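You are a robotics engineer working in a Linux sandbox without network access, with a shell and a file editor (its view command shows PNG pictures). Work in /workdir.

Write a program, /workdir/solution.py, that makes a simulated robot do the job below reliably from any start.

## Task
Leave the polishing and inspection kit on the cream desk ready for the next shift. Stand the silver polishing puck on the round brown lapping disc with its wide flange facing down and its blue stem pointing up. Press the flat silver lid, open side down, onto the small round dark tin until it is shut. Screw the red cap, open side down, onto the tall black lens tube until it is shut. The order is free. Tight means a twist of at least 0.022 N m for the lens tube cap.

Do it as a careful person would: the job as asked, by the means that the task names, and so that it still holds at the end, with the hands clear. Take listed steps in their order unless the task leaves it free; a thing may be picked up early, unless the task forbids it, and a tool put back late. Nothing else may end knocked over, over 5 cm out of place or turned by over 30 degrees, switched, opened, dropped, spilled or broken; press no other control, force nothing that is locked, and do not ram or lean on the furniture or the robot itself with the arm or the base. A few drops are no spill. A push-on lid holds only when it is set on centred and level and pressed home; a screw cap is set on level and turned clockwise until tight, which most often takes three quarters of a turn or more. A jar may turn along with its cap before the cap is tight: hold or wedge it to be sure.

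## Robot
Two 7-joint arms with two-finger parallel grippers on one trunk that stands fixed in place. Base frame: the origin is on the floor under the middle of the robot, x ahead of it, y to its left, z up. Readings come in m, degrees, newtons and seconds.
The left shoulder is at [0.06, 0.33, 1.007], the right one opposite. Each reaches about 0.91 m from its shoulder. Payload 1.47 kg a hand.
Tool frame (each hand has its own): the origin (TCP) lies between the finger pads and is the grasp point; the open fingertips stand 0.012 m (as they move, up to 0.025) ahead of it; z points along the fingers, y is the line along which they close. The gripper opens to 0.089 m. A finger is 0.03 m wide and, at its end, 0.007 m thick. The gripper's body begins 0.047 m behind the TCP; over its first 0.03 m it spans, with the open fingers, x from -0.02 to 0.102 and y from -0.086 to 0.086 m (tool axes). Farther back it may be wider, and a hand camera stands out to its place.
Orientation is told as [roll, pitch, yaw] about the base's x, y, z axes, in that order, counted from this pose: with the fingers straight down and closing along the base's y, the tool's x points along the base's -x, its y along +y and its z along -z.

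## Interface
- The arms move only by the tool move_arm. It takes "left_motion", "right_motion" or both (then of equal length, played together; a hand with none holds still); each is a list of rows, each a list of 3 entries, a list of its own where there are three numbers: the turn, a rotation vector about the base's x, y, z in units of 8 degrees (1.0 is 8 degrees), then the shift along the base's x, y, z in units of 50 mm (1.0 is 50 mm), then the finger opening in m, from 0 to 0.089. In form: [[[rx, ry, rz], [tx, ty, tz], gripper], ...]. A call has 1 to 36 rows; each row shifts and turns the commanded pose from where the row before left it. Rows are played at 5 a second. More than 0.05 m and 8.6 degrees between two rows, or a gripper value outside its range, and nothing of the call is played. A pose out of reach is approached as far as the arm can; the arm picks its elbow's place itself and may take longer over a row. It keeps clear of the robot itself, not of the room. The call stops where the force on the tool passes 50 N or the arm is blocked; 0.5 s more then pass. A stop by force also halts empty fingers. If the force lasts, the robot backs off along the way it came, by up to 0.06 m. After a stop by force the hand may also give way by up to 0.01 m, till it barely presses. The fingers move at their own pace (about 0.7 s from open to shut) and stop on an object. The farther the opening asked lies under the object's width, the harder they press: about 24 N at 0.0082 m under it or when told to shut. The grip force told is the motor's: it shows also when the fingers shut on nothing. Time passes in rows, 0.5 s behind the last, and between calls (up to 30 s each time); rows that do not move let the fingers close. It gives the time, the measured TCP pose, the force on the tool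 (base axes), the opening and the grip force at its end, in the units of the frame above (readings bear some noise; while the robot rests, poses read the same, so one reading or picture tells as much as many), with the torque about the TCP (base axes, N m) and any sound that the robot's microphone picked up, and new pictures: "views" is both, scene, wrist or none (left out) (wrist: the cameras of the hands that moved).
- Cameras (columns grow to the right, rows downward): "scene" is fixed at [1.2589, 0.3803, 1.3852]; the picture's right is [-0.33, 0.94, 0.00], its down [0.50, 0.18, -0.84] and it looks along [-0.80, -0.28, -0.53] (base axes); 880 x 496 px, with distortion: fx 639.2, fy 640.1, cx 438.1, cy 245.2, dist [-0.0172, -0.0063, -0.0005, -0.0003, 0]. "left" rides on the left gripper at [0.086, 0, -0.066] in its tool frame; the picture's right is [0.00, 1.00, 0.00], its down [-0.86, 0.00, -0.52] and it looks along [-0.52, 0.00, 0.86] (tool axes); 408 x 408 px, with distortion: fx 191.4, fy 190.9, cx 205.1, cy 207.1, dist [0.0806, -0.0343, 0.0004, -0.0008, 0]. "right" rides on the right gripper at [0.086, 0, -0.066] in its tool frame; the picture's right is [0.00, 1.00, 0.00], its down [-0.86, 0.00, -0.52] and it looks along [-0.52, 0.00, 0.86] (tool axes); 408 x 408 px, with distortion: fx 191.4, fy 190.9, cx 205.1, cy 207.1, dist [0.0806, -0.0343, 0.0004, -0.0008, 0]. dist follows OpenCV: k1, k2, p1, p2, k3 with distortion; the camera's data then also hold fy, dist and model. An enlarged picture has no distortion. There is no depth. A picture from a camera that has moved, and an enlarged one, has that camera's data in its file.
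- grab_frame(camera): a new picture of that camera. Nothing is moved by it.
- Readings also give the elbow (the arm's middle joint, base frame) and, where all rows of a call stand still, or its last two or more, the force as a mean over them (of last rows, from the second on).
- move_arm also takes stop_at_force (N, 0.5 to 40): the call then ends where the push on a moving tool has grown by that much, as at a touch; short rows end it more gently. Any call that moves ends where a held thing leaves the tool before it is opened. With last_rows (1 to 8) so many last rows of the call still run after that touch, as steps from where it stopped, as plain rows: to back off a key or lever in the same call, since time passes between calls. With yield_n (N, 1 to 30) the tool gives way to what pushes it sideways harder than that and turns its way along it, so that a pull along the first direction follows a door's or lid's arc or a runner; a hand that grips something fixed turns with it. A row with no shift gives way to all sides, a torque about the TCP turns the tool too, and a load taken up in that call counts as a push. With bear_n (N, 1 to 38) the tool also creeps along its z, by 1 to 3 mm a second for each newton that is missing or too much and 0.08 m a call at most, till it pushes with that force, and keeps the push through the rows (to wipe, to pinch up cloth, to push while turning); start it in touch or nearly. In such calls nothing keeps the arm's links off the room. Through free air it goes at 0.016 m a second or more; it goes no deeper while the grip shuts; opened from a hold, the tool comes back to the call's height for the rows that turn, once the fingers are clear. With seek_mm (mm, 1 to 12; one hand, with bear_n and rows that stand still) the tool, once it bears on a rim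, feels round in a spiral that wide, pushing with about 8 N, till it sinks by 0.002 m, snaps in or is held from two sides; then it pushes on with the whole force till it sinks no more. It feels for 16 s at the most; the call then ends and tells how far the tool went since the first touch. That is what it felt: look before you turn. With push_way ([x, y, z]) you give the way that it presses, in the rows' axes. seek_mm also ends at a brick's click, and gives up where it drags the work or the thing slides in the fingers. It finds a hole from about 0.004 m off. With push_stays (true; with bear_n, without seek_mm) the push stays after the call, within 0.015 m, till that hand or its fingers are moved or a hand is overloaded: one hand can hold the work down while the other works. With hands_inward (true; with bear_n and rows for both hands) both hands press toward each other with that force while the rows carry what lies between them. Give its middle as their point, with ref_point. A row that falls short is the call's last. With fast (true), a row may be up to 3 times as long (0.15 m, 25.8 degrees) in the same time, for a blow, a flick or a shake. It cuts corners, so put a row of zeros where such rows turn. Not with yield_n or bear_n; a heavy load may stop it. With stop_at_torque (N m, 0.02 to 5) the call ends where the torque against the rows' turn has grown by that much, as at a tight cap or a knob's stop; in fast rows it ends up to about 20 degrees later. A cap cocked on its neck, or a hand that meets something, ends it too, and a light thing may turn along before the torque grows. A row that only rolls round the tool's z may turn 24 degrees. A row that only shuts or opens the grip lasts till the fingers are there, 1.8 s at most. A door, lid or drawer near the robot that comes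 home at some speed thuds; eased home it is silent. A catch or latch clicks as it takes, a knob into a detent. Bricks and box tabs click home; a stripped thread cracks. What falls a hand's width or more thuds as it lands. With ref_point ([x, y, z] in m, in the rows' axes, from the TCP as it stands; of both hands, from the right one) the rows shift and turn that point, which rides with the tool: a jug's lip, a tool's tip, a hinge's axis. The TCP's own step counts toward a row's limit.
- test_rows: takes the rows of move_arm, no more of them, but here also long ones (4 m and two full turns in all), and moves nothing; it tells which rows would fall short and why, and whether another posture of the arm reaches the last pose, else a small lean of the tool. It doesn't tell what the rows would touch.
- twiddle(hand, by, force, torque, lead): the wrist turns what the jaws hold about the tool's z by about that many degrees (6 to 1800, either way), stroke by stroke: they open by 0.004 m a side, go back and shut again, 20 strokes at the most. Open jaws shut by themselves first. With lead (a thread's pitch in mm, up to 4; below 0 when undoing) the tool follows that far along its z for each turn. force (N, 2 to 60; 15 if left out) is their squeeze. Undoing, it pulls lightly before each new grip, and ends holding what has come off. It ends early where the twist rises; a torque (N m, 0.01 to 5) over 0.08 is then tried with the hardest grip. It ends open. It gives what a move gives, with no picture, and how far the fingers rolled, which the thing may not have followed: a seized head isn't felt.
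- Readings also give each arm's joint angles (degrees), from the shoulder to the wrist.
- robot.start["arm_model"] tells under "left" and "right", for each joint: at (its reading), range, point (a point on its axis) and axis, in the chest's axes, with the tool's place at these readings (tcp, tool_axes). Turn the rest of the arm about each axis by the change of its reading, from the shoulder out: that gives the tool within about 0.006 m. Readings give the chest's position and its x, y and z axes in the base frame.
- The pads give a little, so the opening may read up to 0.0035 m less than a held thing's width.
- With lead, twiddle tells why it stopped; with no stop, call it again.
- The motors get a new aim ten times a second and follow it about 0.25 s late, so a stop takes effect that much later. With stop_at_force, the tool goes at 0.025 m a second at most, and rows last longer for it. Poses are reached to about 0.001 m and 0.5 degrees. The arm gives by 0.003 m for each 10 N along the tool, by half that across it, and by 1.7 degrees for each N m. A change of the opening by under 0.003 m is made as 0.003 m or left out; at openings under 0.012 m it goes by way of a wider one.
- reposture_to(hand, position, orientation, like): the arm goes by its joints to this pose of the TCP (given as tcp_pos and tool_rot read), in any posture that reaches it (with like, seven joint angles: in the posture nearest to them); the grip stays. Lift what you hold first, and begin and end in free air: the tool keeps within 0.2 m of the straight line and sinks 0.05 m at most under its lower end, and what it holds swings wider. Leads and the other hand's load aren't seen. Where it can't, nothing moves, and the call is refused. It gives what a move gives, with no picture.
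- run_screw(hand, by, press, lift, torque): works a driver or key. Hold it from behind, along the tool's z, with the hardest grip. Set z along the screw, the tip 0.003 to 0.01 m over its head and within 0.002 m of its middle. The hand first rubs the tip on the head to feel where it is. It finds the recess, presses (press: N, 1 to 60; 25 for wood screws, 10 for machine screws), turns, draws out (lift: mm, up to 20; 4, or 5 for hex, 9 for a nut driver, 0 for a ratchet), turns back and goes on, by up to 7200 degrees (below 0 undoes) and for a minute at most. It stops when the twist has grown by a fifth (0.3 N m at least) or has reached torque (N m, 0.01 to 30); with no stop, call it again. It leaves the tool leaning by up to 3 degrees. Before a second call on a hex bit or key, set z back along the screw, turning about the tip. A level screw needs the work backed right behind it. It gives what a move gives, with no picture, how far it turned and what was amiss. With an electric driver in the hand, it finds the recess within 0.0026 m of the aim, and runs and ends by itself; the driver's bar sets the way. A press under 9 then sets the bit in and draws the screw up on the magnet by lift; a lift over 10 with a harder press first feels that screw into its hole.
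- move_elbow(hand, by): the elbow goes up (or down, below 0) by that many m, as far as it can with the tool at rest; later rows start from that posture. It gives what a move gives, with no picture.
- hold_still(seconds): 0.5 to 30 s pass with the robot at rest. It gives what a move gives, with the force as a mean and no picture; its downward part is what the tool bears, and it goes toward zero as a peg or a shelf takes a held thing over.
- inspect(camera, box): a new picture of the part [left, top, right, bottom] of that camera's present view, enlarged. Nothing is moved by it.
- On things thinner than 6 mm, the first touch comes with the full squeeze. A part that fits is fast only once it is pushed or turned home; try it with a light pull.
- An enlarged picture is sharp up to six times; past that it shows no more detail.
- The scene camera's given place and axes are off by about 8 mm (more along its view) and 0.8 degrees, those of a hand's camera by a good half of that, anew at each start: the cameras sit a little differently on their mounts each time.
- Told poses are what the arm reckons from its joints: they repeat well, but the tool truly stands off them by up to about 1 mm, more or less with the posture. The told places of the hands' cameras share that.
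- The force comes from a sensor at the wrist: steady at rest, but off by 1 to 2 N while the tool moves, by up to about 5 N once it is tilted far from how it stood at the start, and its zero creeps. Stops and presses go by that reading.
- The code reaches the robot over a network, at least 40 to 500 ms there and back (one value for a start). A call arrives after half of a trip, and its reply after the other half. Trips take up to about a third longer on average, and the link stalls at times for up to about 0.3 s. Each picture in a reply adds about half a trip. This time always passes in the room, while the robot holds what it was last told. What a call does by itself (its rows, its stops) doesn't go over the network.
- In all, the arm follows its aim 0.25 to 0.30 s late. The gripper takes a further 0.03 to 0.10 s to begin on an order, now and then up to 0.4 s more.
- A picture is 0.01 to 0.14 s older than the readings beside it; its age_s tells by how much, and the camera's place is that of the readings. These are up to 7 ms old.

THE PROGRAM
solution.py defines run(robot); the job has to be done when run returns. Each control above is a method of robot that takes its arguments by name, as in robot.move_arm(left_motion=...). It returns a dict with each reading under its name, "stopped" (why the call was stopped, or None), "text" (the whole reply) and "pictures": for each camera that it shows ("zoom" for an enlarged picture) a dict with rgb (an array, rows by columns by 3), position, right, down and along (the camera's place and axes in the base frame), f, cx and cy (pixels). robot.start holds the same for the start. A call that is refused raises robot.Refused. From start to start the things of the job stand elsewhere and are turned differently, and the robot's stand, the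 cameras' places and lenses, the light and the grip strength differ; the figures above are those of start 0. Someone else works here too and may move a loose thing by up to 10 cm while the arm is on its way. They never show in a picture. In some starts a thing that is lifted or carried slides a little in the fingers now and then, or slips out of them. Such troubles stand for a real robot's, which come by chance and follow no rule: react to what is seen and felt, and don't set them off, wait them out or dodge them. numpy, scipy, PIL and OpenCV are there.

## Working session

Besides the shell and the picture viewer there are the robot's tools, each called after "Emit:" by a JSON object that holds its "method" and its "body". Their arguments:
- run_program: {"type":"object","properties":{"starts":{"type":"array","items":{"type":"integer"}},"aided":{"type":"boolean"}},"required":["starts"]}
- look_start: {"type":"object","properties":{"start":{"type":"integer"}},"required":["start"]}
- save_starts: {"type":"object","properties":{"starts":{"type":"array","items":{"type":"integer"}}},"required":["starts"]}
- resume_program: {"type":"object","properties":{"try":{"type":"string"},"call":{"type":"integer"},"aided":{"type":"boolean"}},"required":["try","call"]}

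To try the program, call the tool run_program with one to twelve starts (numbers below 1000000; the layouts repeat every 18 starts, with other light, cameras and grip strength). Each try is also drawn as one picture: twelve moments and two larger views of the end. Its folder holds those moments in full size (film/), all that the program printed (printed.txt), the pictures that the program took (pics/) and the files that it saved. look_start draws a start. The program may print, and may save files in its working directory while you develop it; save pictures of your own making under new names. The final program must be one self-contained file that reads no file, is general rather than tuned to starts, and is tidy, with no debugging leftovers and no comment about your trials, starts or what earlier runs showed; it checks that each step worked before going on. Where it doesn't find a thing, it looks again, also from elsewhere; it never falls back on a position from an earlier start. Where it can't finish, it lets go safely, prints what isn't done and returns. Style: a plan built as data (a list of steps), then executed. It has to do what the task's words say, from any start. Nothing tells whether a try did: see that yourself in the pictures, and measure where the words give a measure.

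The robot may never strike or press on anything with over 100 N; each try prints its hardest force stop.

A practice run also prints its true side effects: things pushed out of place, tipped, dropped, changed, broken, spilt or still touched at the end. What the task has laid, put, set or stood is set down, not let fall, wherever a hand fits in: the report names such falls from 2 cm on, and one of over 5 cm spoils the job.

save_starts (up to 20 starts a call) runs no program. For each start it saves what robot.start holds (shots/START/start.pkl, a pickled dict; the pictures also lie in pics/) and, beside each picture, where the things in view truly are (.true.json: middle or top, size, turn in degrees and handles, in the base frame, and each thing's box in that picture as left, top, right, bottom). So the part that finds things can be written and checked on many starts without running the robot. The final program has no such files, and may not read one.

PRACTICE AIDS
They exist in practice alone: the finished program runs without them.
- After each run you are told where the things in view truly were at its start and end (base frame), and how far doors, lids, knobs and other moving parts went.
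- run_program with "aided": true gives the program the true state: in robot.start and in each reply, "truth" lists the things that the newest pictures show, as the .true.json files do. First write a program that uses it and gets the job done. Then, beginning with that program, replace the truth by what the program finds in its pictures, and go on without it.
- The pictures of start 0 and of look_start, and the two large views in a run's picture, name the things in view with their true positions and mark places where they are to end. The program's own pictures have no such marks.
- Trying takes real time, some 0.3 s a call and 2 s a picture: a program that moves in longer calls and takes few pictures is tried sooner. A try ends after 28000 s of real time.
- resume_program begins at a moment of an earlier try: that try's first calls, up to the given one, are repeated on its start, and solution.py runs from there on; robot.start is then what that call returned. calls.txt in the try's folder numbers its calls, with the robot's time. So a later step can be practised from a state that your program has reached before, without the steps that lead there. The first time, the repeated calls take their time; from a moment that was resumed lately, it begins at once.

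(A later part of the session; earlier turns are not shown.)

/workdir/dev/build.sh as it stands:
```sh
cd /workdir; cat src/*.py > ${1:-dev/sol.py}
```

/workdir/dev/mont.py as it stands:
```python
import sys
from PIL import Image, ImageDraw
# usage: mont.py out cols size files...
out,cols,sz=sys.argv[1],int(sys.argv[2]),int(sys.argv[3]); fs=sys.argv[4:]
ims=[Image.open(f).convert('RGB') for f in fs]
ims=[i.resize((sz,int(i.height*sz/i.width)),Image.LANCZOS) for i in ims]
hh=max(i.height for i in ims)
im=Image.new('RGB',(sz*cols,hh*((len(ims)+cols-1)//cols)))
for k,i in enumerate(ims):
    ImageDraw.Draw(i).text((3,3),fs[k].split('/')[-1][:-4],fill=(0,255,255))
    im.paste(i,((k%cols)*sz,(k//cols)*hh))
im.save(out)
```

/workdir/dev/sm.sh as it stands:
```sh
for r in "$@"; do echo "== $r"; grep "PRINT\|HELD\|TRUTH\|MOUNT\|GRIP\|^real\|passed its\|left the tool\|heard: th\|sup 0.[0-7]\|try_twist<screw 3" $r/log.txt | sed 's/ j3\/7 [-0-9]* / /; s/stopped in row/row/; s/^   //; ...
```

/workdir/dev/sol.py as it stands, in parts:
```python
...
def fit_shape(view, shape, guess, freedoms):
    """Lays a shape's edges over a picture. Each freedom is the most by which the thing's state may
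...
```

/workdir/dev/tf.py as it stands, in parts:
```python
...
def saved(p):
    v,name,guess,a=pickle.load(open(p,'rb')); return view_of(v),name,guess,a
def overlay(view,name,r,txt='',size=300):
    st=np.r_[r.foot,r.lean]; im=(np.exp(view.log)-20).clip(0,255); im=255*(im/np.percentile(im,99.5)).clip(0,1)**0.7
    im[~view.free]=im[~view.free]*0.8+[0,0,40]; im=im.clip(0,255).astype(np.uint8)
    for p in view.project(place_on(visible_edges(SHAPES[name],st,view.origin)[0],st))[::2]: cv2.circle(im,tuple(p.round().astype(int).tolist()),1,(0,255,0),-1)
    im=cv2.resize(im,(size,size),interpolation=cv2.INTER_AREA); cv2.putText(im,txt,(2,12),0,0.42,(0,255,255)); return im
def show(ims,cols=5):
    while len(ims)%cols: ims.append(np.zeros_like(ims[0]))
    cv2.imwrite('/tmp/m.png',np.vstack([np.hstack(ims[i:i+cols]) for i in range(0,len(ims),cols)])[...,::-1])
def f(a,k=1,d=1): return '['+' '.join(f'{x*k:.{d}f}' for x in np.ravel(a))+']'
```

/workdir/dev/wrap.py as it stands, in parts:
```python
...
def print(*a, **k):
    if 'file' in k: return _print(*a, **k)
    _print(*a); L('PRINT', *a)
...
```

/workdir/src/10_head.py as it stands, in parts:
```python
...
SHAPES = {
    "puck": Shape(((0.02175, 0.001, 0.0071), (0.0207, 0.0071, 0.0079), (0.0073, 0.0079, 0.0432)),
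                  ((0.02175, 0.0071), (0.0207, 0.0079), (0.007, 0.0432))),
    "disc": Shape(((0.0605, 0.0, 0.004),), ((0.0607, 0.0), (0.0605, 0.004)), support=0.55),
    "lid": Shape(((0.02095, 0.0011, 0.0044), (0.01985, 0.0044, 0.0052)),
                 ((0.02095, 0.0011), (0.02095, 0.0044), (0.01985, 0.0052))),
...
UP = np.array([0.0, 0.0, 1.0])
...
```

Emit:
{"method": "run_program", "body": {"starts": [20,22,23,25,27,32], "aided": true}}

```text
start 20: the program ran to its end; ended at 1059 s after 578 calls; force stops 1, the hardest at 52 N; side effects: capped tube tipped; capped tube on the floor; capped tube/cap on the floor; capped tube was pushed out of place; capped tube was dropped, not set down; picture: runs/019_start20/film.png
truly, at the start (base frame, m): polishing puck middle [0.849, -0.042, 0.771], turned -38.0 degrees; lapping disc middle [0.702, 0.092, 0.752], turned 6.0 degrees; gel tin middle [0.652, -0.096, 0.758], turned 34.0 degrees; extra long lens tube middle [0.598, -0.381, 0.8], turned 85.0 degrees; lens tube cap middle [0.691, -0.4, 0.756], turned -90.0 degrees; gel tin lid middle [0.701, -0.22, 0.752], turned -90.0 degrees; lens case middle [0.776, -0.491, 0.761], turned -90.0 degrees
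truly, at the end (base frame, m): polishing puck middle [0.702, 0.091, 0.775], turned -12.0 degrees; lapping disc middle [0.702, 0.092, 0.752], turned 6.0 degrees; gel tin middle [0.653, -0.096, 0.758], turned 34.0 degrees; mounted lens middle [0.65, 0.453, 0.756], turned -90.0 degrees; spare lamp supply current dial middle [0.494, 0.813, 0.848], turned to 0.0 degrees (shut 0.0, open 180.0); stereo microscope power button middle [0.683, 0.383, 0.778], slid to -0.0 (shut 0.0, open 0.002); spare amplifier middle [0.67, 0.84, 1.03], turned -108.0 degrees; microscope head middle [0.812, 0.313, 1.02], slid to 0.0238 (shut 0.0, open 0.024)
truly, parts that move: microscope head slides from 0 (shut) to 24 (open) mm: 23.8 at the start, 23.8 to 23.8 on the way, 23.8 at the end; stereo microscope power button slides from 0 (shut) to 2 (open) mm: -0 at the start, -0 to -0 on the way, -0 at the end; microscope zoom knob turns from 0 (shut) to 120 (open) degrees: 0 at the start, 0 to 0 on the way, 0 at the end; spare lamp supply current dial turns from 0 (shut) to 180 (open) degrees: 0 at the start, 0 to 0 on the way, 0 at the end; microscope focus knob turns from 0 (shut) to 300 (open) degrees: 297.5 at the start, 297.5 to 297.5 on the way, 297.5 at the end
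): the force on the tool passed its limit at 52 N (the readings are from after the stop); the commanded pose is now the measured one
trouble while clearing the right hand: the right arm was stopped: stopped in row 3 (right hand): the force on the tool changed by as much as was asked; the commanded pose now lies on the row's line, as far along as the tool got
trouble while clearing the right hand: the right arm was stopped: stopped in row 3 (right hand): the force on the tool changed by as much as was asked; the commanded pose now lies on the row's line, as far along as the tool got
trouble while clearing the right hand: the right arm was stopped: stopped in row 3 (right hand): the force on the tool changed by as much as was asked; the commanded pose now lies on the row's line, as far along as the tool got
trouble while clearing the right hand: the right arm was stopped: stopped in row 3 (right hand): the force on the tool changed by as much as was asked; the commanded pose now lies on the row's line, as far along as the tool got
trouble while clearing the right hand: the right arm was stopped: stopped in row 3 (right hand): the force on the tool changed by as much as was asked; the commanded pose now lies on the row's line, as far along as the tool got
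trouble while trying to stand the puck on the lapping disc: the puck slipped out of the fingers
trouble while clearing the right hand: there is no room to put the cap down
trouble while clearing the right hand: there is no room to put the cap down
trouble while clearing the right hand: there is no room to put the cap down
trouble while trying to screw the cap onto the lens tube: the cap is not where it was expected
trouble while clearing the right hand: there is no room to put the cap down
trouble while clearing the right hand: there is no room to put the cap down
trouble while clearing the right hand: there is no room to put the cap down
trouble while trying to stand the puck on the lapping disc: the cap slipped out of the fingers
trouble while trying to screw the cap onto the lens tube: the cap was not found
done: stand the puck on the lapping disc
trouble while trying to screw the cap onto the lens tube: the cap was not found
trouble while trying to screw the cap onto the lens tube: the tube was not found
trouble while trying to screw the cap onto the lens tube: the cap was not found
trouble while trying to screw the cap onto the lens tube: the cap was not found
not done: screw the cap onto the lens tube

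start 22: the program ran to its end; ended at 994 s after 571 calls; force stops 0; side effects: capped tube tipped; capped tube on the floor; capped tube/cap on the floor; capped tube was pushed out of place; picture: runs/019_start22/film.png
truly, at the start (base frame, m): polishing puck middle [0.717, 0.125, 0.771], turned -87.0 degrees; lapping disc middle [0.589, 0.081, 0.752], turned -34.0 degrees; gel tin middle [0.64, -0.051, 0.758], turned -68.0 degrees; extra long lens tube middle [0.693, -0.203, 0.8], turned -117.0 degrees; spare amplifier middle [0.62, 0.89, 1.03], turned -108.0 degrees; spare lamp supply current dial middle [0.444, 0.863, 0.848], turned to 0.0 degrees (shut 0.0, open 180.0); mounted lens middle [0.6, 0.503, 0.756], turned -90.0 degrees; spare lamp supply middle [0.62, 0.89, 0.85], turned -108.0 degrees; stereo microscope power button middle [0.633, 0.433, 0.778], slid to -0.0 (shut 0.0, open 0.002); lens tube cap middle [0.57, -0.235, 0.756], turned -90.0 degrees; microscope zoom knob middle [0.786, 0.41, 1.01], turned to 0.0 degrees (shut 0.0, open 120.0); microscope head middle [0.762, 0.363, 1.02], slid to 0.0238 (shut 0.0, open 0.024); gel tin lid middle [0.58, -0.055, 0.752], turned -90.0 degrees; lens case middle [0.655, -0.326, 0.761], turned -90.0 degrees
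truly, at the end (base frame, m): polishing puck middle [0.589, 0.081, 0.775], turned -100.0 degrees; lapping disc middle [0.589, 0.081, 0.752], turned -34.0 degrees; gel tin middle [0.641, -0.052, 0.758], turned -67.0 degrees; extra long lens tube middle [0.37, -0.146, 0.016], turned 109.0 degrees; mounted lens middle [0.6, 0.503, 0.756], turned -90.0 degrees; microscope head middle [0.762, 0.363, 1.02], slid to 0.0238 (shut 0.0, open 0.024); parts box middle [0.672, -0.447, 0.8], turned -96.0 degrees; microscope zoom knob middle [0.786, 0.41, 1.01], turned to 0.0 degrees (shut 0.0, open 120.0); lens case middle [0.655, -0.326, 0.761], turned -90.0 degrees
truly, parts that move: spare lamp supply current dial turns from 0 (shut) to 180 (open) degrees: 0 at the start, 0 to 0 on the way, 0 at the end; stereo microscope power button slides from 0 (shut) to 2 (open) mm: -0 at the start, -0 to -0 on the way, -0 at the end; microscope zoom knob turns from 0 (shut) to 120 (open) degrees: 0 at the start, 0 to 0 on the way, 0 at the end; microscope head slides from 0 (shut) to 24 (open) mm: 23.8 at the start, 23.8 to 23.8 on the way, 23.8 at the end
trouble while trying to press the lid onto the tin: the lid is not where it was expected
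trouble while trying to screw the cap onto the lens tube: the tube is not where it was expected
trouble while clearing the right hand: the right arm was stopped: stopped in row 2 (right hand): the force on the tool changed by as much as was asked; the commanded pose now lies on the row's line, as far along as the tool got
trouble while clearing the right hand: the right arm was stopped: stopped in row 3 (right hand): the force on the tool changed by as much as was asked; the commanded pose now lies on the row's line, as far along as the tool got
trouble while clearing the right hand: the right arm was stopped: stopped in row 3 (right hand): the force on the tool changed by as much as was asked; the commanded pose now lies on the row's line, as far along as the tool got
trouble while clearing the right hand: the right arm was stopped: stopped in row 28 (right hand): the held thing left the tool; the commanded pose is now the measured one
trouble while clearing the right hand: the right arm was stopped: stopped in row 3 (right hand): the held thing left the tool; the commanded pose is now the measured one
trouble while clearing the right hand: the cap slipped out of the fingers
trouble while trying to stand the puck on the lapping disc: the fingers did not close on the puck
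done: press the lid onto the tin
trouble while trying to screw the cap onto the lens tube: the cap is not where it was expected
done: stand the puck on the lapping disc
trouble while trying to screw the cap onto the lens tube: the tube was not found
trouble while trying to screw the cap onto the lens tube: the tube was not found
trouble while trying to screw the cap onto the lens tube: the tube was not found
trouble while trying to screw the cap onto the lens tube: the tube was not found
trouble while trying to screw the cap onto the lens tube: the tube was not found
trouble while trying to screw the cap onto the lens tube: the tube was not found
not done: screw the cap onto the lens tube

start 23: the program ran to its end; ended at 525 s after 289 calls; force stops 0; side effects: none; picture: runs/019_start23/film.png
truly, at the start (base frame, m): polishing puck middle [0.699, 0.179, 0.771], turned 76.0 degrees; lapping disc middle [0.569, 0.187, 0.752], turned 92.0 degrees; gel tin middle [0.562, 0.07, 0.758], turned -73.0 degrees; extra long lens tube middle [0.57, -0.186, 0.8], turned -76.0 degrees; spare lamp supply current dial middle [0.444, 0.863, 0.848], turned to 0.0 degrees (shut 0.0, open 180.0); spare amplifier middle [0.62, 0.89, 1.03], turned -108.0 degrees; spare lamp supply middle [0.62, 0.89, 0.85], turned -108.0 degrees; mounted lens middle [0.6, 0.503, 0.756], turned -90.0 degrees; lens tube cap middle [0.57, -0.251, 0.756], turned -90.0 degrees; stereo microscope power button middle [0.633, 0.433, 0.778], slid to -0.0 (shut 0.0, open 0.002); gel tin lid middle [0.58, -0.071, 0.752], turned -90.0 degrees; lens case middle [0.655, -0.342, 0.761], turned -90.0 degrees; microscope zoom knob middle [0.786, 0.41, 1.01], turned to 0.0 degrees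 (shut 0.0, open 120.0); microscope head middle [0.762, 0.363, 1.02], slid to 0.0238 (shut 0.0, open 0.024); parts box middle [0.672, -0.463, 0.8], turned -96.0 degrees
truly, at the end (base frame, m): polishing puck middle [0.568, 0.186, 0.775], turned 74.0 degrees; lapping disc middle [0.569, 0.187, 0.752], turned 92.0 degrees; gel tin middle [0.562, 0.07, 0.758], turned -69.0 degrees; extra long lens tube middle [0.571, -0.188, 0.8], turned -89.0 degrees; mounted lens middle [0.6, 0.503, 0.756], turned -90.0 degrees; microscope head middle [0.762, 0.363, 1.02], slid to 0.0238 (shut 0.0, open 0.024); parts box middle [0.672, -0.463, 0.8], turned -96.0 degrees; microscope zoom knob middle [0.786, 0.41, 1.01], turned to 0.0 degrees (shut 0.0, open 120.0); lens tube cap middle [0.571, -0.188, 0.856], turned -24.0 degrees; lens case middle [0.655, -0.342, 0.761], turned -90.0 degrees
truly, parts that move: spare lamp supply current dial turns from 0 (shut) to 180 (open) degrees: 0 at the start, 0 to 0 on the way, 0 at the end; stereo microscope power button slides from 0 (shut) to 2 (open) mm: -0 at the start, -0 to -0 on the way, -0 at the end; microscope zoom knob turns from 0 (shut) to 120 (open) degrees: 0 at the start, 0 to 0 on the way, 0 at the end; microscope head slides from 0 (shut) to 24 (open) mm: 23.8 at the start, 23.8 to 23.8 on the way, 23.8 at the end; microscope focus knob turns from 0 (shut) to 300 (open) degrees: 297.5 at the start, 297.5 to 297.5 on the way, 297.5 at the end
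trouble while trying to press the lid onto the tin: the lid is not where it was expected
done: screw the cap onto the lens tube
done: stand the puck on the lapping disc
done: press the lid onto the tin

start 25: the program ran to its end; ended at 551 s after 294 calls; force stops 0; side effects: none; picture: runs/019_start25/film.png
truly, at the start (base frame, m): polishing puck middle [0.553, 0.066, 0.771], turned -107.0 degrees; lapping disc middle [0.68, 0.154, 0.752], turned 154.0 degrees; gel tin middle [0.646, -0.031, 0.758], turned -56.0 degrees; extra long lens tube middle [0.542, -0.047, 0.8], turned 70.0 degrees; lens tube cap middle [0.57, -0.27, 0.756], turned -90.0 degrees; gel tin lid middle [0.58, -0.09, 0.752], turned -90.0 degrees; lens case middle [0.655, -0.361, 0.761], turned -90.0 degrees; microscope head middle [0.762, 0.363, 1.02], slid to 0.0238 (shut 0.0, open 0.024); parts box middle [0.672, -0.481, 0.8], turned -96.0 degrees; parts box middle [0.76, -0.07, 0.775], turned -90.0 degrees; stereo microscope power button middle [0.633, 0.433, 0.778], slid to -0.0 (shut 0.0, open 0.002)
truly, at the end (base frame, m): polishing puck middle [0.681, 0.154, 0.775], turned -95.0 degrees; lapping disc middle [0.68, 0.154, 0.752], turned 154.0 degrees; gel tin middle [0.647, -0.032, 0.758], turned -56.0 degrees; extra long lens tube middle [0.544, -0.047, 0.8], turned 50.0 degrees; mounted lens middle [0.6, 0.503, 0.756], turned -90.0 degrees; microscope head middle [0.762, 0.363, 1.02], slid to 0.0238 (shut 0.0, open 0.024); parts box middle [0.672, -0.481, 0.8], turned -96.0 degrees; microscope zoom knob middle [0.786, 0.41, 1.01], turned to 0.0 degrees (shut 0.0, open 120.0); lens case middle [0.655, -0.361, 0.761], turned -90.0 degrees
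truly, parts that move: microscope head slides from 0 (shut) to 24 (open) mm: 23.8 at the start, 23.8 to 23.8 on the way, 23.8 at the end; stereo microscope power button slides from 0 (shut) to 2 (open) mm: -0 at the start, -0 to -0 on the way, -0 at the end; microscope zoom knob turns from 0 (shut) to 120 (open) degrees: 0 at the start, 0 to 0 on the way, 0 at the end
trouble while trying to press the lid onto the tin: the puck is not where it was expected
trouble while trying to screw the cap onto the lens tube: the lid is not where it was expected
done: stand the puck on the lapping disc
done: press the lid onto the tin
done: screw the cap onto the lens tube

start 27: the program ran to its end; ended at 375 s after 213 calls; force stops 0; side effects: none; picture: runs/019_start27/film.png
truly, at the start (base frame, m): polishing puck middle [0.618, 0.178, 0.771], turned -87.0 degrees; lapping disc middle [0.547, 0.27, 0.752], turned -84.0 degrees; gel tin middle [0.583, 0.118, 0.758], turned 99.0 degrees; extra long lens tube middle [0.63, -0.147, 0.8], turned -19.0 degrees; lens tube cap middle [0.57, -0.313, 0.756], turned -90.0 degrees; microscope head middle [0.762, 0.363, 1.02], slid to 0.0238 (shut 0.0, open 0.024); gel tin lid middle [0.58, -0.133, 0.752], turned -90.0 degrees; stereo microscope power button middle [0.633, 0.433, 0.778], slid to -0.0 (shut 0.0, open 0.002); lens case middle [0.655, -0.403, 0.761], turned -90.0 degrees
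truly, at the end (base frame, m): polishing puck middle [0.546, 0.27, 0.775], turned -129.0 degrees; lapping disc middle [0.547, 0.27, 0.752], turned -84.0 degrees; gel tin middle [0.583, 0.118, 0.758], turned 99.0 degrees; extra long lens tube middle [0.63, -0.147, 0.8], turned -33.0 degrees; mounted lens middle [0.6, 0.503, 0.756], turned -90.0 degrees; microscope head middle [0.762, 0.363, 1.02], slid to 0.0238 (shut 0.0, open 0.024); microscope zoom knob middle [0.786, 0.41, 1.01], turned to 0.0 degrees (shut 0.0, open 120.0); lens case middle [0.655, -0.403, 0.761], turned -90.0 degrees
truly, parts that move: microscope head slides from 0 (shut) to 24 (open) mm: 23.8 at the start, 23.8 to 23.8 on the way, 23.8 at the end; stereo microscope power button slides from 0 (shut) to 2 (open) mm: -0 at the start, -0 to -0 on the way, -0 at the end; microscope zoom knob turns from 0 (shut) to 120 (open) degrees: 0 at the start, 0 to 0 on the way, 0 at the end; microscope focus knob turns from 0 (shut) to 300 (open) degrees: 297.5 at the start, 297.5 to 297.5 on the way, 297.5 at the end
done: press the lid onto the tin
done: screw the cap onto the lens tube
done: stand the puck on the lapping disc

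start 32: the program ran to its end; ended at 445 s after 224 calls; force stops 0; side effects: none; picture: runs/019_start32/film.png
truly, at the start (base frame, m): polishing puck middle [0.586, 0.3, 0.771], turned -7.0 degrees; lapping disc middle [0.675, 0.165, 0.752], turned 123.0 degrees; gel tin middle [0.545, 0.062, 0.758], turned -105.0 degrees; extra long lens tube middle [0.729, -0.329, 0.8], turned -145.0 degrees; lens tube cap middle [0.57, -0.239, 0.756], turned -90.0 degrees; gel tin lid middle [0.58, -0.059, 0.752], turned -90.0 degrees; lens case middle [0.655, -0.33, 0.761], turned -90.0 degrees; microscope head middle [0.762, 0.363, 1.02], slid to 0.0238 (shut 0.0, open 0.024); parts box middle [0.76, -0.039, 0.775], turned -90.0 degrees; parts box middle [0.672, -0.451, 0.8], turned -96.0 degrees
truly, at the end (base frame, m): polishing puck middle [0.675, 0.164, 0.775], turned 2.0 degrees; lapping disc middle [0.675, 0.165, 0.752], turned 123.0 degrees; gel tin middle [0.546, 0.061, 0.758], turned -105.0 degrees; extra long lens tube middle [0.728, -0.334, 0.8], turned -172.0 degrees; mounted lens middle [0.6, 0.503, 0.756], turned -90.0 degrees; microscope head middle [0.762, 0.363, 1.02], slid to 0.0238 (shut 0.0, open 0.024); parts box middle [0.672, -0.451, 0.8], turned -96.0 degrees; microscope zoom knob middle [0.786, 0.41, 1.01], turned to 0.0 degrees (shut 0.0, open 120.0); lens tube cap middle [0.728, -0.334, 0.856], turned -127.0 degrees; lens case middle [0.655, -0.33, 0.761], turned -90.0 degrees
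truly, parts that move: microscope head slides from 0 (shut) to 24 (open) mm: 23.8 at the start, 23.8 to 23.8 on the way, 23.8 at the end; stereo microscope power button slides from 0 (shut) to 2 (open) mm: -0 at the start, -0 to -0 on the way, -0 at the end; microscope zoom knob turns from 0 (shut) to 120 (open) degrees: 0 at the start, 0 to 0 on the way, 0 at the end; microscope focus knob turns from 0 (shut) to 300 (open) degrees: 297.5 at the start, 297.5 to 297.5 on the way, 297.5 at the end
done: press the lid onto the tin
done: screw the cap onto the lens tube
done: stand the puck on the lapping disc
```

```bash
cd /workdir; cat > dev/v.sh <<'E'
sed -n "$2,$3p" runs/$1/log.txt | grep -v "settle\|move<sweep\|repose<\|unfold" | sed 's/ j3\/7 [-0-9]* / /; s/stopped in row/row/; s/([a-z]* hand): the//; s/<<genexpr>//; s/^   //; s/lean \[-*0.0 -*0.0\] //; s/<perform//; s/trouble while//' | cut -c1-${4:-135}
E
grep -n "PRINT" runs/019_start20/log.txt | head -3 | cut -c1-120;  grep -n "PRINT" runs/019_start22/log.txt | head -3 | cut -c1-120; n=$(grep -n "GRIP cap" runs/019_start20/log.txt | head -1 | cut -d: -f1); sh dev/v.sh 019_start20 $n $((n+82))
```

```text
119:PRINT done: press the lid onto the tin
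125:PRINT trouble while trying to screw the cap onto the lens tube: no clear way was found
152:PRINT trouble while trying to stand the puck on the lapping disc: no clear way was found
42:PRINT trouble while trying to press the lid onto the tin: the lid is not where it was expected
161:PRINT trouble while trying to screw the cap onto the lens tube: the tube is not where it was expected
166:PRINT trouble while clearing the right hand: the right arm was stopped: stopped in row 2 (right hand): the force on 
GRIP cap right [103.8 25.0] bearing -6 room 34.2 0.6s
146 277s r grip<run 2 [404.2 -491.0 1076.6] [-0.1 -0.1 155.0] F [0.1 1.0 0.2] Tz 0.0 g 48.0 0.1 -1 
PRINT  trying to screw the cap onto the lens tube: no clear way was found
148 281s r move<go<clear 9 [438.2 -373.0 1077.4] [0.0 -0.1 173.5] F [0.7 0.7 1.0] Tz 0.01 g 48.0 0 
DIGEST 15s desk 0.7510 22955 {'lid': '[652 -97] e[-1 -1]', 'tin': '[651 -96] e[-2 -0]', 'disc': '[702 91] e[-0 -1]', 'cap': '[691 -399]
GRIP puck left [-35.3 48.0] bearing -25 room 15.5 0.4s
186 350s l grip<run 2 [404.0 490.5 1075.6] [-0.1 0.3 -155.4] F [-0.6 0.3 0.1] Tz 0.0 g 31.9 0.1 13 
PRINT  trying to stand the puck on the lapping disc: no clear way was found
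188 355s l move<go<clear 3 [404.0 167.9 1076.6] [0.0 0.0 154.8] F [-0.5 0.3 0.2] Tz 0.0 g 31.9 -1 
DIGEST 15s desk 0.7510 22989 {'lid': '[652 -97] e[-1 -1]', 'tin': '[651 -96] e[-2 -0]', 'disc': '[702 93] e[0 1]', 'cap': '[690 -399] e
GRIP cap right [-6.2 0.0] bearing -6 room 25.7 0.7s
226 420s r grip<run 2 [404.2 -491.2 1076.2] [0.1 0.4 155.2] F [0.2 1.1 0.0] Tz 0.0 g 48.0 0.1 13 
228 426s r move<go<hover 16 [690.6 -399.2 837.9] [0.0 0.0 173.7] F [0.5 0.8 0.7] Tz 0.0 g 48.0 0 
FIT 18 cap [690.73 -400.60 751.80] d [0.5 -1.9 0.8] sup 1.00 true [0.691, -0.4] 0.75 0
230 428s r move<take 1 [690.1 -400.4 837.9] [0.0 -0.1 173.7] F [0.5 0.9 0.0] Tz 0.0 g 48.0 0 
231 431s r move<touch_down<take 12 5 [691.7 -400.9 777.4] [0.0 -0.1 173.7] F [0.6 1.0 -0.2] Tz 0.0 g 48.0 0 
235 438s r touch_down<take 14 3 [690.5 -400.6 773.2] [0.0 -0.1 173.8] F [-0.2 0.7 0.4] Tz 0.01 g 48.0 0 row 11  force on the t
237 440s r grip<take 2 [690.5 -400.4 776.0] [0.0 -0.1 173.7] F [0.3 0.9 0.0] Tz 0.0 g 34.8 28.8 0 
HELD cap [0.7 -0.8 -0.4] tilt 0
238 444s r move<go<hover 16 [552.2 -375.0 899.8] [0.2 -0.2 174.7] F [0.1 0.9 0.0] Tz 0.0 g 34.8 0 
FIT 19 cap [550.54 -375.54 873.73] d [-1.9 -0.4 0.9] lean [5.1 -0.5] sup 0.81 true [0.553, -0.376] 0.873 0
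FIT 20 tube [597.83 -381.60 752.26] d [0.8 -2.6 1.2] sup 0.96 true [0.598, -0.381] 0.75 0
HELD cap [0.5 -0.2 -3.6] tilt 1
241 447s r move<land<set_on 3 [598.1 -381.9 900.0] [-0.4 0.2 174.8] F [0.8 0.8 0.1] Tz 0.0 g 34.3 0 
242 449s r move<touch_down<land 2 5 [597.6 -381.5 890.7] [0.2 -0.2 174.7] F [0.2 0.9 0.2] Tz 0.0 g 34.3 0 
TRUTH tube [0.598, -0.381, 0.8] [0.598, -0.387, 0.801] tilt 4
243 452s r touch_down<land<set_on 26 3 [597.8 -381.9 883.4] [0.2 -0.2 174.8] F [0.4 0.4 0.6] Tz 0.0 g 34.3 0 row 15  force on the t
TRUTH tube [0.598, -0.387, 0.801] [0.598, -0.389, 0.8] tilt 1
TRUTH cap [0.598, -0.383, 0.86] [0.598, -0.388, 0.859] tilt 1
244 454s r grip<release<set_on 2 [597.5 -380.9 883.2] [0.2 -0.2 174.8] F [0.3 0.4 0.2] Tz 0.0 g 47.5 0.0 0 
GRIP cap right [-5.5 0.0] bearing -5 room 10.7 0.6s
245 456s r grip<run 2 [597.5 -380.9 883.3] [0.2 -0.2 174.8] F [0.5 0.5 0.5] Tz 0.0 g 47.5 0.1 0 
246 457s r move<go<hover 3 [597.5 -382.0 939.3] [-0.3 0.1 174.3] F [0.3 0.7 -0.1] Tz 0.0 g 47.5 0 
FIT 21 cap [597.58 -391.22 854.66] d [-0.3 -9.6 1.6] sup 0.93 true [0.597, -0.391] 0.852 0
```

```bash
cd /workdir && n=$(grep -n "FIT 21 cap" runs/019_start20/log.txt | head -1 | cut -d: -f1); sh dev/v.sh 019_start20 $((n+1)) $((n+52)) | grep -v "move<take\|grip<run\|move<touch_down"; echo ======; n=$(grep -n "GRIP cap" runs/019_start22/log.txt | head -1 | cut -d: -f1); sh dev/v.sh 019_start22 $n 162 | grep -v "move<take\|grip<run\|move<touch_down"
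```

```text
250 464s r grip<take 2 [597.5 -391.8 877.1] [0.0 -0.2 174.6] F [0.2 0.9 0.3] Tz 0.0 g 34.3 27.9 -1 
TRUTH tube [0.597, -0.391, 0.8] [0.553, -0.376, 0.821] tilt 1
HELD cap [-0.5 -0.4 0.2] tilt 1
251 466s r move<go<hover 6 [553.5 -376.6 898.3] [0.0 -0.2 174.6] F [0.4 0.3 -0.5] Tz 0.01 g 34.3 0 
FIT 22 cap [548.55 -376.73 871.69] d [-5.0 -0.1 -0.5] lean [9.5 -0.9] sup 0.70 true [0.553, -0.377] 0.873 1
PRINT  trying to screw the cap onto the lens tube: the cap is not where it was expected
TRUTH tube [0.553, -0.376, 0.821] [0.693, -0.401, 0.8] tilt 0
HELD cap [-6.4 -1.0 56.1] tilt 0
253 472s r move<go<hover 16 [699.0 -400.7 820.4] [-0.1 0.8 173.7] F [-0.7 0.7 1.2] Tz 0.0 g 29.9 0 row 16  force on the t
PRINT  clearing the right hand: the right arm was stopped: row 16  force on the tool passed its limit at 52 N (the readings are from af
HELD cap [-8.7 0.0 56.6] tilt 1
254 474s r move<go<hover 7 [699.8 -394.9 820.9] [0.3 2.7 -156.4] F [3.5 6.3 27.5] Tz -0.12 g 29.9 -27 
PRINT  clearing the right hand: the right arm was stopped: row 3  force on the tool changed by as much as was asked; the commanded pose
256 477s r move<go<hover 4 [700.7 -395.9 821.5] [0.4 4.4 -156.3] F [6.0 6.1 26.7] Tz -0.09 g 29.9 -28 
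PRINT  clearing the right hand: the right arm was stopped: row 3  force on the tool changed by as much as was asked; the commanded pose
TRUTH tube [0.695, -0.399, 0.801] [0.345, -0.092, 1.045] tilt 2
HELD cap [-5.7 -0.1 44.6] tilt 2
TRUTH tube [0.345, -0.092, 1.045] [0.449, -0.02, 1.163] tilt 46
HELD cap [-41.3 -1.1 23.5] tilt 46
TRUTH tube [0.449, -0.02, 1.163] [0.508, -0.091, 1.162] tilt 46
TRUTH tube [0.508, -0.092, 1.163] [0.449, -0.161, 1.163] tilt 46
TRUTH tube [0.449, -0.161, 1.163] [0.509, -0.231, 1.163] tilt 46
TRUTH tube [0.509, -0.231, 1.163] [0.448, -0.3, 1.162] tilt 46
TRUTH tube [0.448, -0.3, 1.162] [0.508, -0.371, 1.163] tilt 46
TRUTH tube [0.508, -0.371, 1.163] [0.447, -0.44, 1.162] tilt 46
TRUTH tube [0.448, -0.44, 1.162] [0.508, -0.511, 1.163] tilt 46
TRUTH tube [0.508, -0.511, 1.163] [0.396, -0.488, 1.046] tilt 2
HELD cap [-6.4 -0.8 45.0] tilt 2
======
GRIP cap right [-18.9 0.0] bearing 11 room 24.7 0.6s
165 291s r move<go<hover 13 [571.1 -231.0 837.6] [-0.1 -0.2 161.2] F [0.2 0.0 0.2] Tz -0.01 g 48.0 30 
FIT 19 cap [571.09 -236.14 751.52] d [0.8 -6.7 0.9] sup 1.00 true [0.57, -0.235] 0.75 0
169 298s r touch_down<take 13 3 [570.7 -235.7 773.4] [-0.2 0.5 161.2] F [0.0 0.1 0.0] Tz -0.01 g 48.0 30 row 7  force on the to
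171 301s r grip<take 2 [570.9 -236.0 776.7] [-0.1 -0.1 161.2] F [0.1 0.3 0.0] Tz -0.01 g 34.8 20.9 29 
HELD cap [-2.4 -0.2 -0.3] tilt 0
172 304s r move<go<hover 13 [648.1 -212.4 899.8] [0.0 -0.1 -168.5] F [0.0 0.1 0.4] Tz 0.0 g 34.8 1 
FIT 20 cap [644.26 -213.79 872.54] d [-4.1 -1.4 0.8] lean [6.2 1.3] sup 0.75 true [0.646, -0.213] 0.873 0
FIT 21 tube [693.90 -203.93 751.86] d [1.6 -0.0 1.2] sup 0.99 true [0.693, -0.203] 0.75 0
HELD cap [1.7 0.0 0.2] tilt 1
175 306s r move<land<set_on 3 [698.1 -202.8 900.3] [0.5 0.0 -169.1] F [0.2 0.1 0.4] Tz -0.02 g 34.8 2 
177 313s r touch_down<land<set_on 27 3 [697.2 -202.7 879.3] [-0.2 -0.2 -168.6] F [0.1 0.3 0.4] Tz -0.01 g 34.8 1 row 22  force on the t
178 314s r grip<release<set_on 2 [697.2 -202.8 879.3] [-0.2 -0.2 -168.6] F [0.2 0.5 -0.1] Tz -0.01 g 47.5 0.1 1 
GRIP cap right [11.2 0.0] bearing 11 room 10.6 0.5s
180 318s r move<go<hover 3 [694.5 -203.9 937.2] [0.3 0.0 -168.6] F [0.1 0.2 0.1] Tz -0.01 g 47.5 1 
FIT 22 cap [696.07 -203.71 853.97] d [2.2 0.2 1.3] sup 1.00 true [0.695, -0.203] 0.852 0
184 326s r grip<take 2 [696.3 -203.1 876.7] [0.3 0.0 -169.1] F [0.0 0.5 0.1] Tz 0.0 g 34.8 21.0 2 
TRUTH tube [0.695, -0.203, 0.8] [0.648, -0.213, 0.822] tilt 1
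HELD cap [-1.0 -0.7 0.3] tilt 1
185 328s r move<go<hover 6 [649.2 -213.1 898.2] [-0.1 0.0 -168.6] F [0.1 0.1 -0.6] Tz -0.01 g 34.8 1 
FIT 23 cap [645.24 -214.47 872.58] d [-3.6 -1.3 0.4] lean [7.6 1.5] sup 0.75 true [0.648, -0.214] 0.874 1
FIT 24 tube [682.46 -213.56 750.63] d [-11.4 -9.6 -0.0] sup 0.21 true [0.648, -0.213] 0.771 1
TRUTH tube [0.648, -0.213, 0.822] [0.648, -0.213, 0.846] tilt 1
HELD cap [2.6 0.9 0.5] tilt 1
188 330s r move<locate<set_on 2 [649.6 -213.0 923.0] [-0.1 0.0 -168.6] F [0.1 0.1 -0.7] Tz -0.01 g 34.8 1 
FIT 25 tube [674.18 -210.66 752.34] d [-19.7 -6.7 1.7] sup 0.15 true [0.648, -0.213] 0.796 1
TRUTH tube [0.648, -0.213, 0.846] [0.648, -0.213, 0.872] tilt 1
190 331s r move<locate<set_on 2 [649.9 -212.9 948.3] [-0.1 0.0 -168.6] F [0.3 0.0 -1.2] Tz 0.0 g 34.8 1 
TRUTH tube [0.648, -0.213, 0.872] [0.649, -0.213, 0.864] tilt 1
191 332s r move<look_round<set_on 1 [650.0 -212.8 940.7] [-0.1 0.0 -168.6] F [0.2 0.4 -0.5] Tz -0.01 g 34.8 1 
FIT 26 tube [620.64 -213.16 748.66] d [-1.0 2.3 -2.0] sup 0.57 true [0.648, -0.213] 0.814 1
PRINT  trying to screw the cap onto the lens tube: the tube is not where it was expected
TRUTH tube [0.648, -0.213, 0.864] [0.574, -0.24, 0.8] tilt 1
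```

```bash
cd /workdir && for s in 23 25 27 32; do sh dev/sm.sh runs/019_start$s | cut -c1-1500; done; grep -h "HELD puck\|HELD lid\|TRUTH puck\|TRUTH lid\|left the tool" runs/019_start2[02]/log.txt | cut -c1-100 | tr '\n' '|'; cat > dev/t3.py <<'E'
import sys; sys.path.insert(0,'/workdir/dev')
from tf import *
ims=[]
for p in sorted(glob.glob('/workdir/runs/01[69]_*/fit*.pkl')):
    v,n,g,a=saved(p)
    if n!='cap' or len(a[0])!=4: continue
    F=a[0]; fw=F[0][:3]/0.007
    r=fit_shape(v,SHAPES[n],g,F); d=r.foot-g[:3]-0.002*UP
    r0=fit_shape(v,SHAPES[n],g,F[[0,1,3]]); d0=r0.foot-g[:3]-0.002*UP
    txt=f'{p[-13:-4]} {f([d@fw,d[2]],1000)} L{r.lean@fw[:2]:.1f} s{r.support:.2f}'; print(txt,'| level',f([d0@fw,d0[2]],1000),f'{r0.support:.2f}'); ims.append(overlay(v,n,r0,txt,380))
show(ims[:8],4)
E
python dev/t3.py
```

```text
== runs/019_start23
MOUNT left tin [4.8 -5.8 -7.2] [-0.17 -0.13 0.18] z750.44|FIT 8 lid [573.72 -67.45 742.67] d [-6.5 7.0 -8.4] lean [0.0 0.0] sup 0.61 true [0.58, -0.071] 0.75 0|PRINT trouble while trying to press the lid onto the tin: the lid is not where it was expected|MOUNT right tin [-1.6 -3.6 -3.3] [-0.48 -0.28 0.19] z753.71|GRIP cap right [-61.1 -6.0] room 16.3|HELD cap [-2.6 -0.2 -6.1]|HELD cap [0.5 0.1 -6.3]|GRIP cap right [15.6 0.0] room 10.6|HELD cap [0.1 0.2 -3.0]|HELD cap [-0.0 1.0 -4.2]|TWIST 0.04 g 34.7 -90 |DONE screw|GRIP puck left [-13.2 0.0] room 25.1|HELD puck [-0.9 -0.7 -3.6] tilt 1|GRIP puck left [-15.8 0.0] room 35.7|DONE stand|GRIP lid left [-37.4 0.0] room 29.0|HELD lid [-2.4 0.4 -3.8]|HELD lid [1.2 0.1 -3.8]|GRIP lid left [-27.5 0.0] room 7.9|FIT 28 lid [566.64 66.68 768.71] d [3.5 -1.9 -2.0] lean [0.0 0.0] sup 0.76 true [0.565, 0.068] 0.766 0|HELD lid [-2.1 0.2 -5.0] tilt 1|HELD lid [0.8 0.7 -5.1]|GRIP lid left [-27.5 0.0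] room 7.9|HELD lid [-1.5 -0.1 -2.9] tilt 1|GRIP lid left [-27.4 0.0] room 8.0|FIT 35 lid [564.06 67.86 768.71] d [0.8 -0.8 -2.0] lean [0.0 0.0] sup 0.78 true [0.562, 0.07] 0.766 0|DONE press|real 1386 cpu 63|
== runs/019_start25
FIT 1 puck [550.53 61.87 749.29] d [-6.3 0.4 -7.7] lean [0.0 0.0] sup 0.58 true [0.553, 0.066] 0.75 0|PRINT trouble while trying to press the lid onto the tin: the puck is not where it was expected|FIT 2 lid [577.06 -93.62 749.01] d [-6.4 -0.4 -8.0] lean [0.0 0.0] sup 0.58 true [0.58, -0.09] 0.75 0|PRINT trouble while trying to screw the cap onto the lens tube: the lid is not where it was expected|MOUNT left tin [-3.7 -4.0 11.4] [0.17 -0.40 0.55] z751.39|MOUNT right cap [-1.7 -0.4 4.5] [-0.36 -0.16 -0.00] z750.51|GRIP puck left [-27.8 0.0] room 37.7|HELD puck [-0.4 0.7 -1.1]|GRIP puck left [-15.9 0.0] room 35.7|DONE stand|GRIP lid left [-38.7 -5.0] room 12.3|HELD lid [0.4 0.6 -0.4]|GRIP lid left [-1.6 0.0] room 7.9|DONE press|GRIP cap right [7.2 0.0] room 40.0|HELD cap [-2.2 0.9 -2.4]|GRIP cap right [30.3 0.0] room 10.6|HELD cap [1.2 -0.3 -0.1]|HELD cap [0.9 -0.3 -1.0]|TWIST 0.05 g 34.9 -79 |DONE screw|real 1417 cpu 71|
== runs/019_start27
MOUNT left tin [3.9 3.4 -5.0] [-0.31 0.21 -0.21] z750.14|MOUNT right cap [2.0 0.9 -1.6] [-0.15 0.37 0.08] z749.64|GRIP lid right [161.0 -5.0] room 11.1|HELD lid [-1.6 0.5 -0.1] tilt 1|GRIP lid right [40.6 0.0] room 8.0|DONE press|GRIP cap right [2.5 0.0] room 40.0|HELD cap [-0.3 -0.1 0.6]|GRIP cap right [17.8 0.0] room 10.6|HELD cap [-1.5 0.6 0.9]|HELD cap [-1.3 0.2 -0.2]|TWIST 0.08 g 34.7 -83 |DONE screw|GRIP puck left [35.1 0.0] room 27.4|HELD puck [0.3 -0.5 0.1]|GRIP puck left [-6.9 0.0] room 35.6|DONE stand|real 1009 cpu 43|
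== runs/019_start32
MOUNT left tin [-0.1 1.7 0.5] [0.04 0.04 -0.21] z751.23|MOUNT right cap [-4.0 1.9 -11.5] [-0.88 -0.21 -0.01] z751.01|GRIP lid left [-36.7 0.0] room 34.4|HELD lid [0.4 -0.1 -1.1]|GRIP lid left [-58.9 0.0] room 7.9|DONE press|GRIP cap right [10.7 0.0] room 40.0|HELD cap [0.1 0.2 -0.7]|GRIP cap right [0.0 0.0] room 10.6|HELD cap [-1.2 -0.4 -0.5]|HELD cap [-0.6 -0.0 -1.5]|TWIST 0.02 g 34.7 -90 |HELD cap [-0.8 0.4 -2.5]|TWIST 0.08 g 34.7 -131 |DONE screw|GRIP puck left [-23.2 0.0] room 13.3|HELD puck [0.3 -0.5 -0.9] tilt 1|GRIP puck left [-15.1 0.0] room 35.7|DONE stand|real 1102 cpu 45|
   HELD lid [1.2 -0.5 -1.5] tilt 0|   HELD puck [36.2 -8.3 -45.8] tilt 0|   HELD puck [1.6 0.2 -1.3] tilt 0|PRINT trouble while clearing the right hand: the right arm was stopped: stopped in row 28 (right han|PRINT trouble while clearing the right hand: the right arm was stopped: stopped in row 3 (right hand|   TRUTH puck [0.717, 0.125, 0.771] [0.723, 0.175, 0.771] tilt 0|   HELD lid [-0.1 -0.1 0.0] tilt 0|   HELD puck [-0.4 0.2 -1.5] tilt 0|rt1/fit19 [-1.2 0.4] L4.0 s0.98 | level [1.5 2.9] 0.89
t20/fit19 [-1.8 -1.1] L5.1 s0.81 | level [2.0 2.4] 0.76
t20/fit22 [-4.9 -2.5] L9.5 s0.70 | level [2.4 3.8] 0.67
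t22/fit20 [-4.3 -1.2] L6.3 s0.75 | level [1.0 2.9] 0.67
t22/fit23 [-3.8 -1.6] L7.7 s0.75 | level [3.0 3.9] 0.72
t23/fit16 [-2.3 -3.3] L3.1 s0.85 | level [0.7 -0.8] 0.84
t25/fit23 [-0.7 -1.6] L3.2 s0.86 | level [1.5 0.4] 0.82
t27/fit19 [-0.6 0.8] L3.3 s0.86 | level [1.6 2.9] 0.83
t32/fit19 [-0.7 0.7] L1.6 s1.00 | level [0.3 1.6] 1.00
```

View /tmp/m.png

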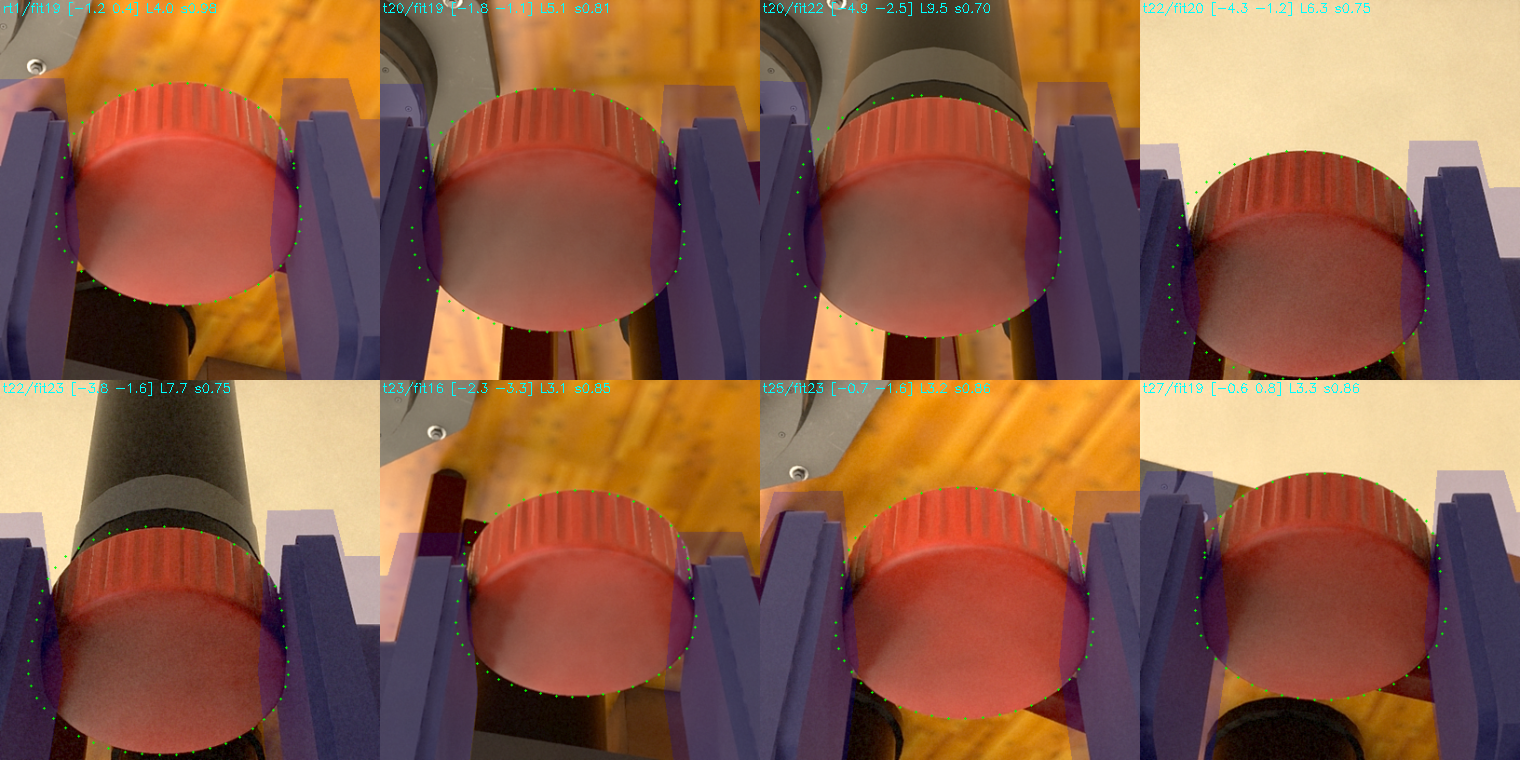

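```bash
cd /workdir && grep "FIT\|MOUNT\|DIGEST" runs/019_start23/log.txt | sed -n 1,19p | sed 's/lean \[[^]]*\] //' | cut -c1-105; grep "FIT" runs/019_start22/log.txt | sed -n 5,9p | sed 's/lean \[[^]]*\] //' | cut -c1-105; python dev/mont.py /tmp/m.png 5 300 runs/019_start23/fit{07,08,09,10,11,12,13,14}_*.jpg runs/019_start25/fit0{1,2}_*.jpg
```

```text
   DIGEST 16s desk 0.7479 22811 {'disc': '[572 183] e[3 -4]', 'lid': '[583 -74] e[3 -3]', 'tin': '[561 76
   FIT 1 tin [559.62 75.31 744.23] d [-1.6 -1.1 -3.7] sup 0.92 true [0.562, 0.07] 0.75 0
   FIT 2 tin [569.24 75.40 747.03] d [9.6 0.1 2.8] sup 0.92 true [0.562, 0.07] 0.75 0
   FIT 3 tin [564.81 76.40 744.00] d [0.4 1.0 -1.6] sup 0.88 true [0.562, 0.07] 0.75 0
   FIT 4 tin [557.22 76.51 746.75] d [-7.3 0.8 1.7] sup 0.94 true [0.562, 0.07] 0.75 0
   FIT 5 tin [554.04 71.44 747.25] d [-8.7 -4.5 1.7] sup 0.95 true [0.562, 0.07] 0.75 0
   FIT 6 tin [554.27 65.14 747.08] d [-6.7 -9.9 1.2] sup 0.91 true [0.562, 0.07] 0.75 0
   MOUNT left tin [4.8 -5.8 -7.2] [-0.17 -0.13 0.18] foot [562.73 68.84 750.44]
   FIT 7 lid [580.21 -74.43 751.02] d [-3.0 -0.7 0.6] sup 0.94 true [0.58, -0.071] 0.75 0
   FIT 8 lid [573.72 -67.45 742.67] d [-6.5 7.0 -8.4] sup 0.61 true [0.58, -0.071] 0.75 0
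   DIGEST 16s desk 0.7504 23556 {'disc': '[571 187] e[2 0]', 'lid': '[581 -71] e[1 -0]', 'tin': '[565 64]
   FIT 9 tin [562.91 66.70 751.44] d [-1.9 2.3 1.0] sup 0.91 true [0.562, 0.07] 0.75 0
   FIT 10 tin [558.34 69.75 751.94] d [-4.6 3.0 0.5] sup 0.90 true [0.562, 0.07] 0.75 0
   FIT 11 tin [559.70 67.43 751.53] d [-0.9 -0.8 -0.2] sup 0.89 true [0.562, 0.07] 0.75 0
   FIT 12 tin [561.06 65.61 751.87] d [0.7 -2.3 0.2] sup 0.91 true [0.562, 0.07] 0.75 0
   FIT 13 tin [564.30 66.63 752.33] d [3.8 -0.7 0.6] sup 0.87 true [0.562, 0.07] 0.75 0
   FIT 14 tin [566.09 68.20 751.91] d [4.8 1.0 0.1] sup 0.93 true [0.562, 0.07] 0.75 0
   MOUNT right tin [-1.6 -3.6 -3.3] [-0.48 -0.28 0.19] foot [562.40 69.75 753.71]
   DIGEST 14s desk 0.7537 22008 {'disc': '[570 188] e[1 1]', 'lid': '[581 -68] e[1 3]', 'tin': '[563 70] 
   FIT 5 lid [591.03 -51.93 753.47] d [4.8 10.3 -2.5] sup 0.90 true [0.58, -0.055] 0.75 0
   FIT 6 lid [584.10 -46.94 747.93] d [-3.1 13.3 -7.5] sup 0.70 true [0.58, -0.055] 0.75 0
   FIT 7 tin [649.79 -53.90 758.59] d [5.5 -13.6 -7.3] sup 0.92 true [0.64, -0.051] 0.75 0
   FIT 8 tin [638.99 -63.68 754.17] d [-10.8 -9.8 -4.4] sup 0.94 true [0.64, -0.051] 0.75 0
   FIT 9 tin [646.07 -59.78 759.22] d [1.7 -1.0 2.8] sup 0.90 true [0.64, -0.051] 0.75 0
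```

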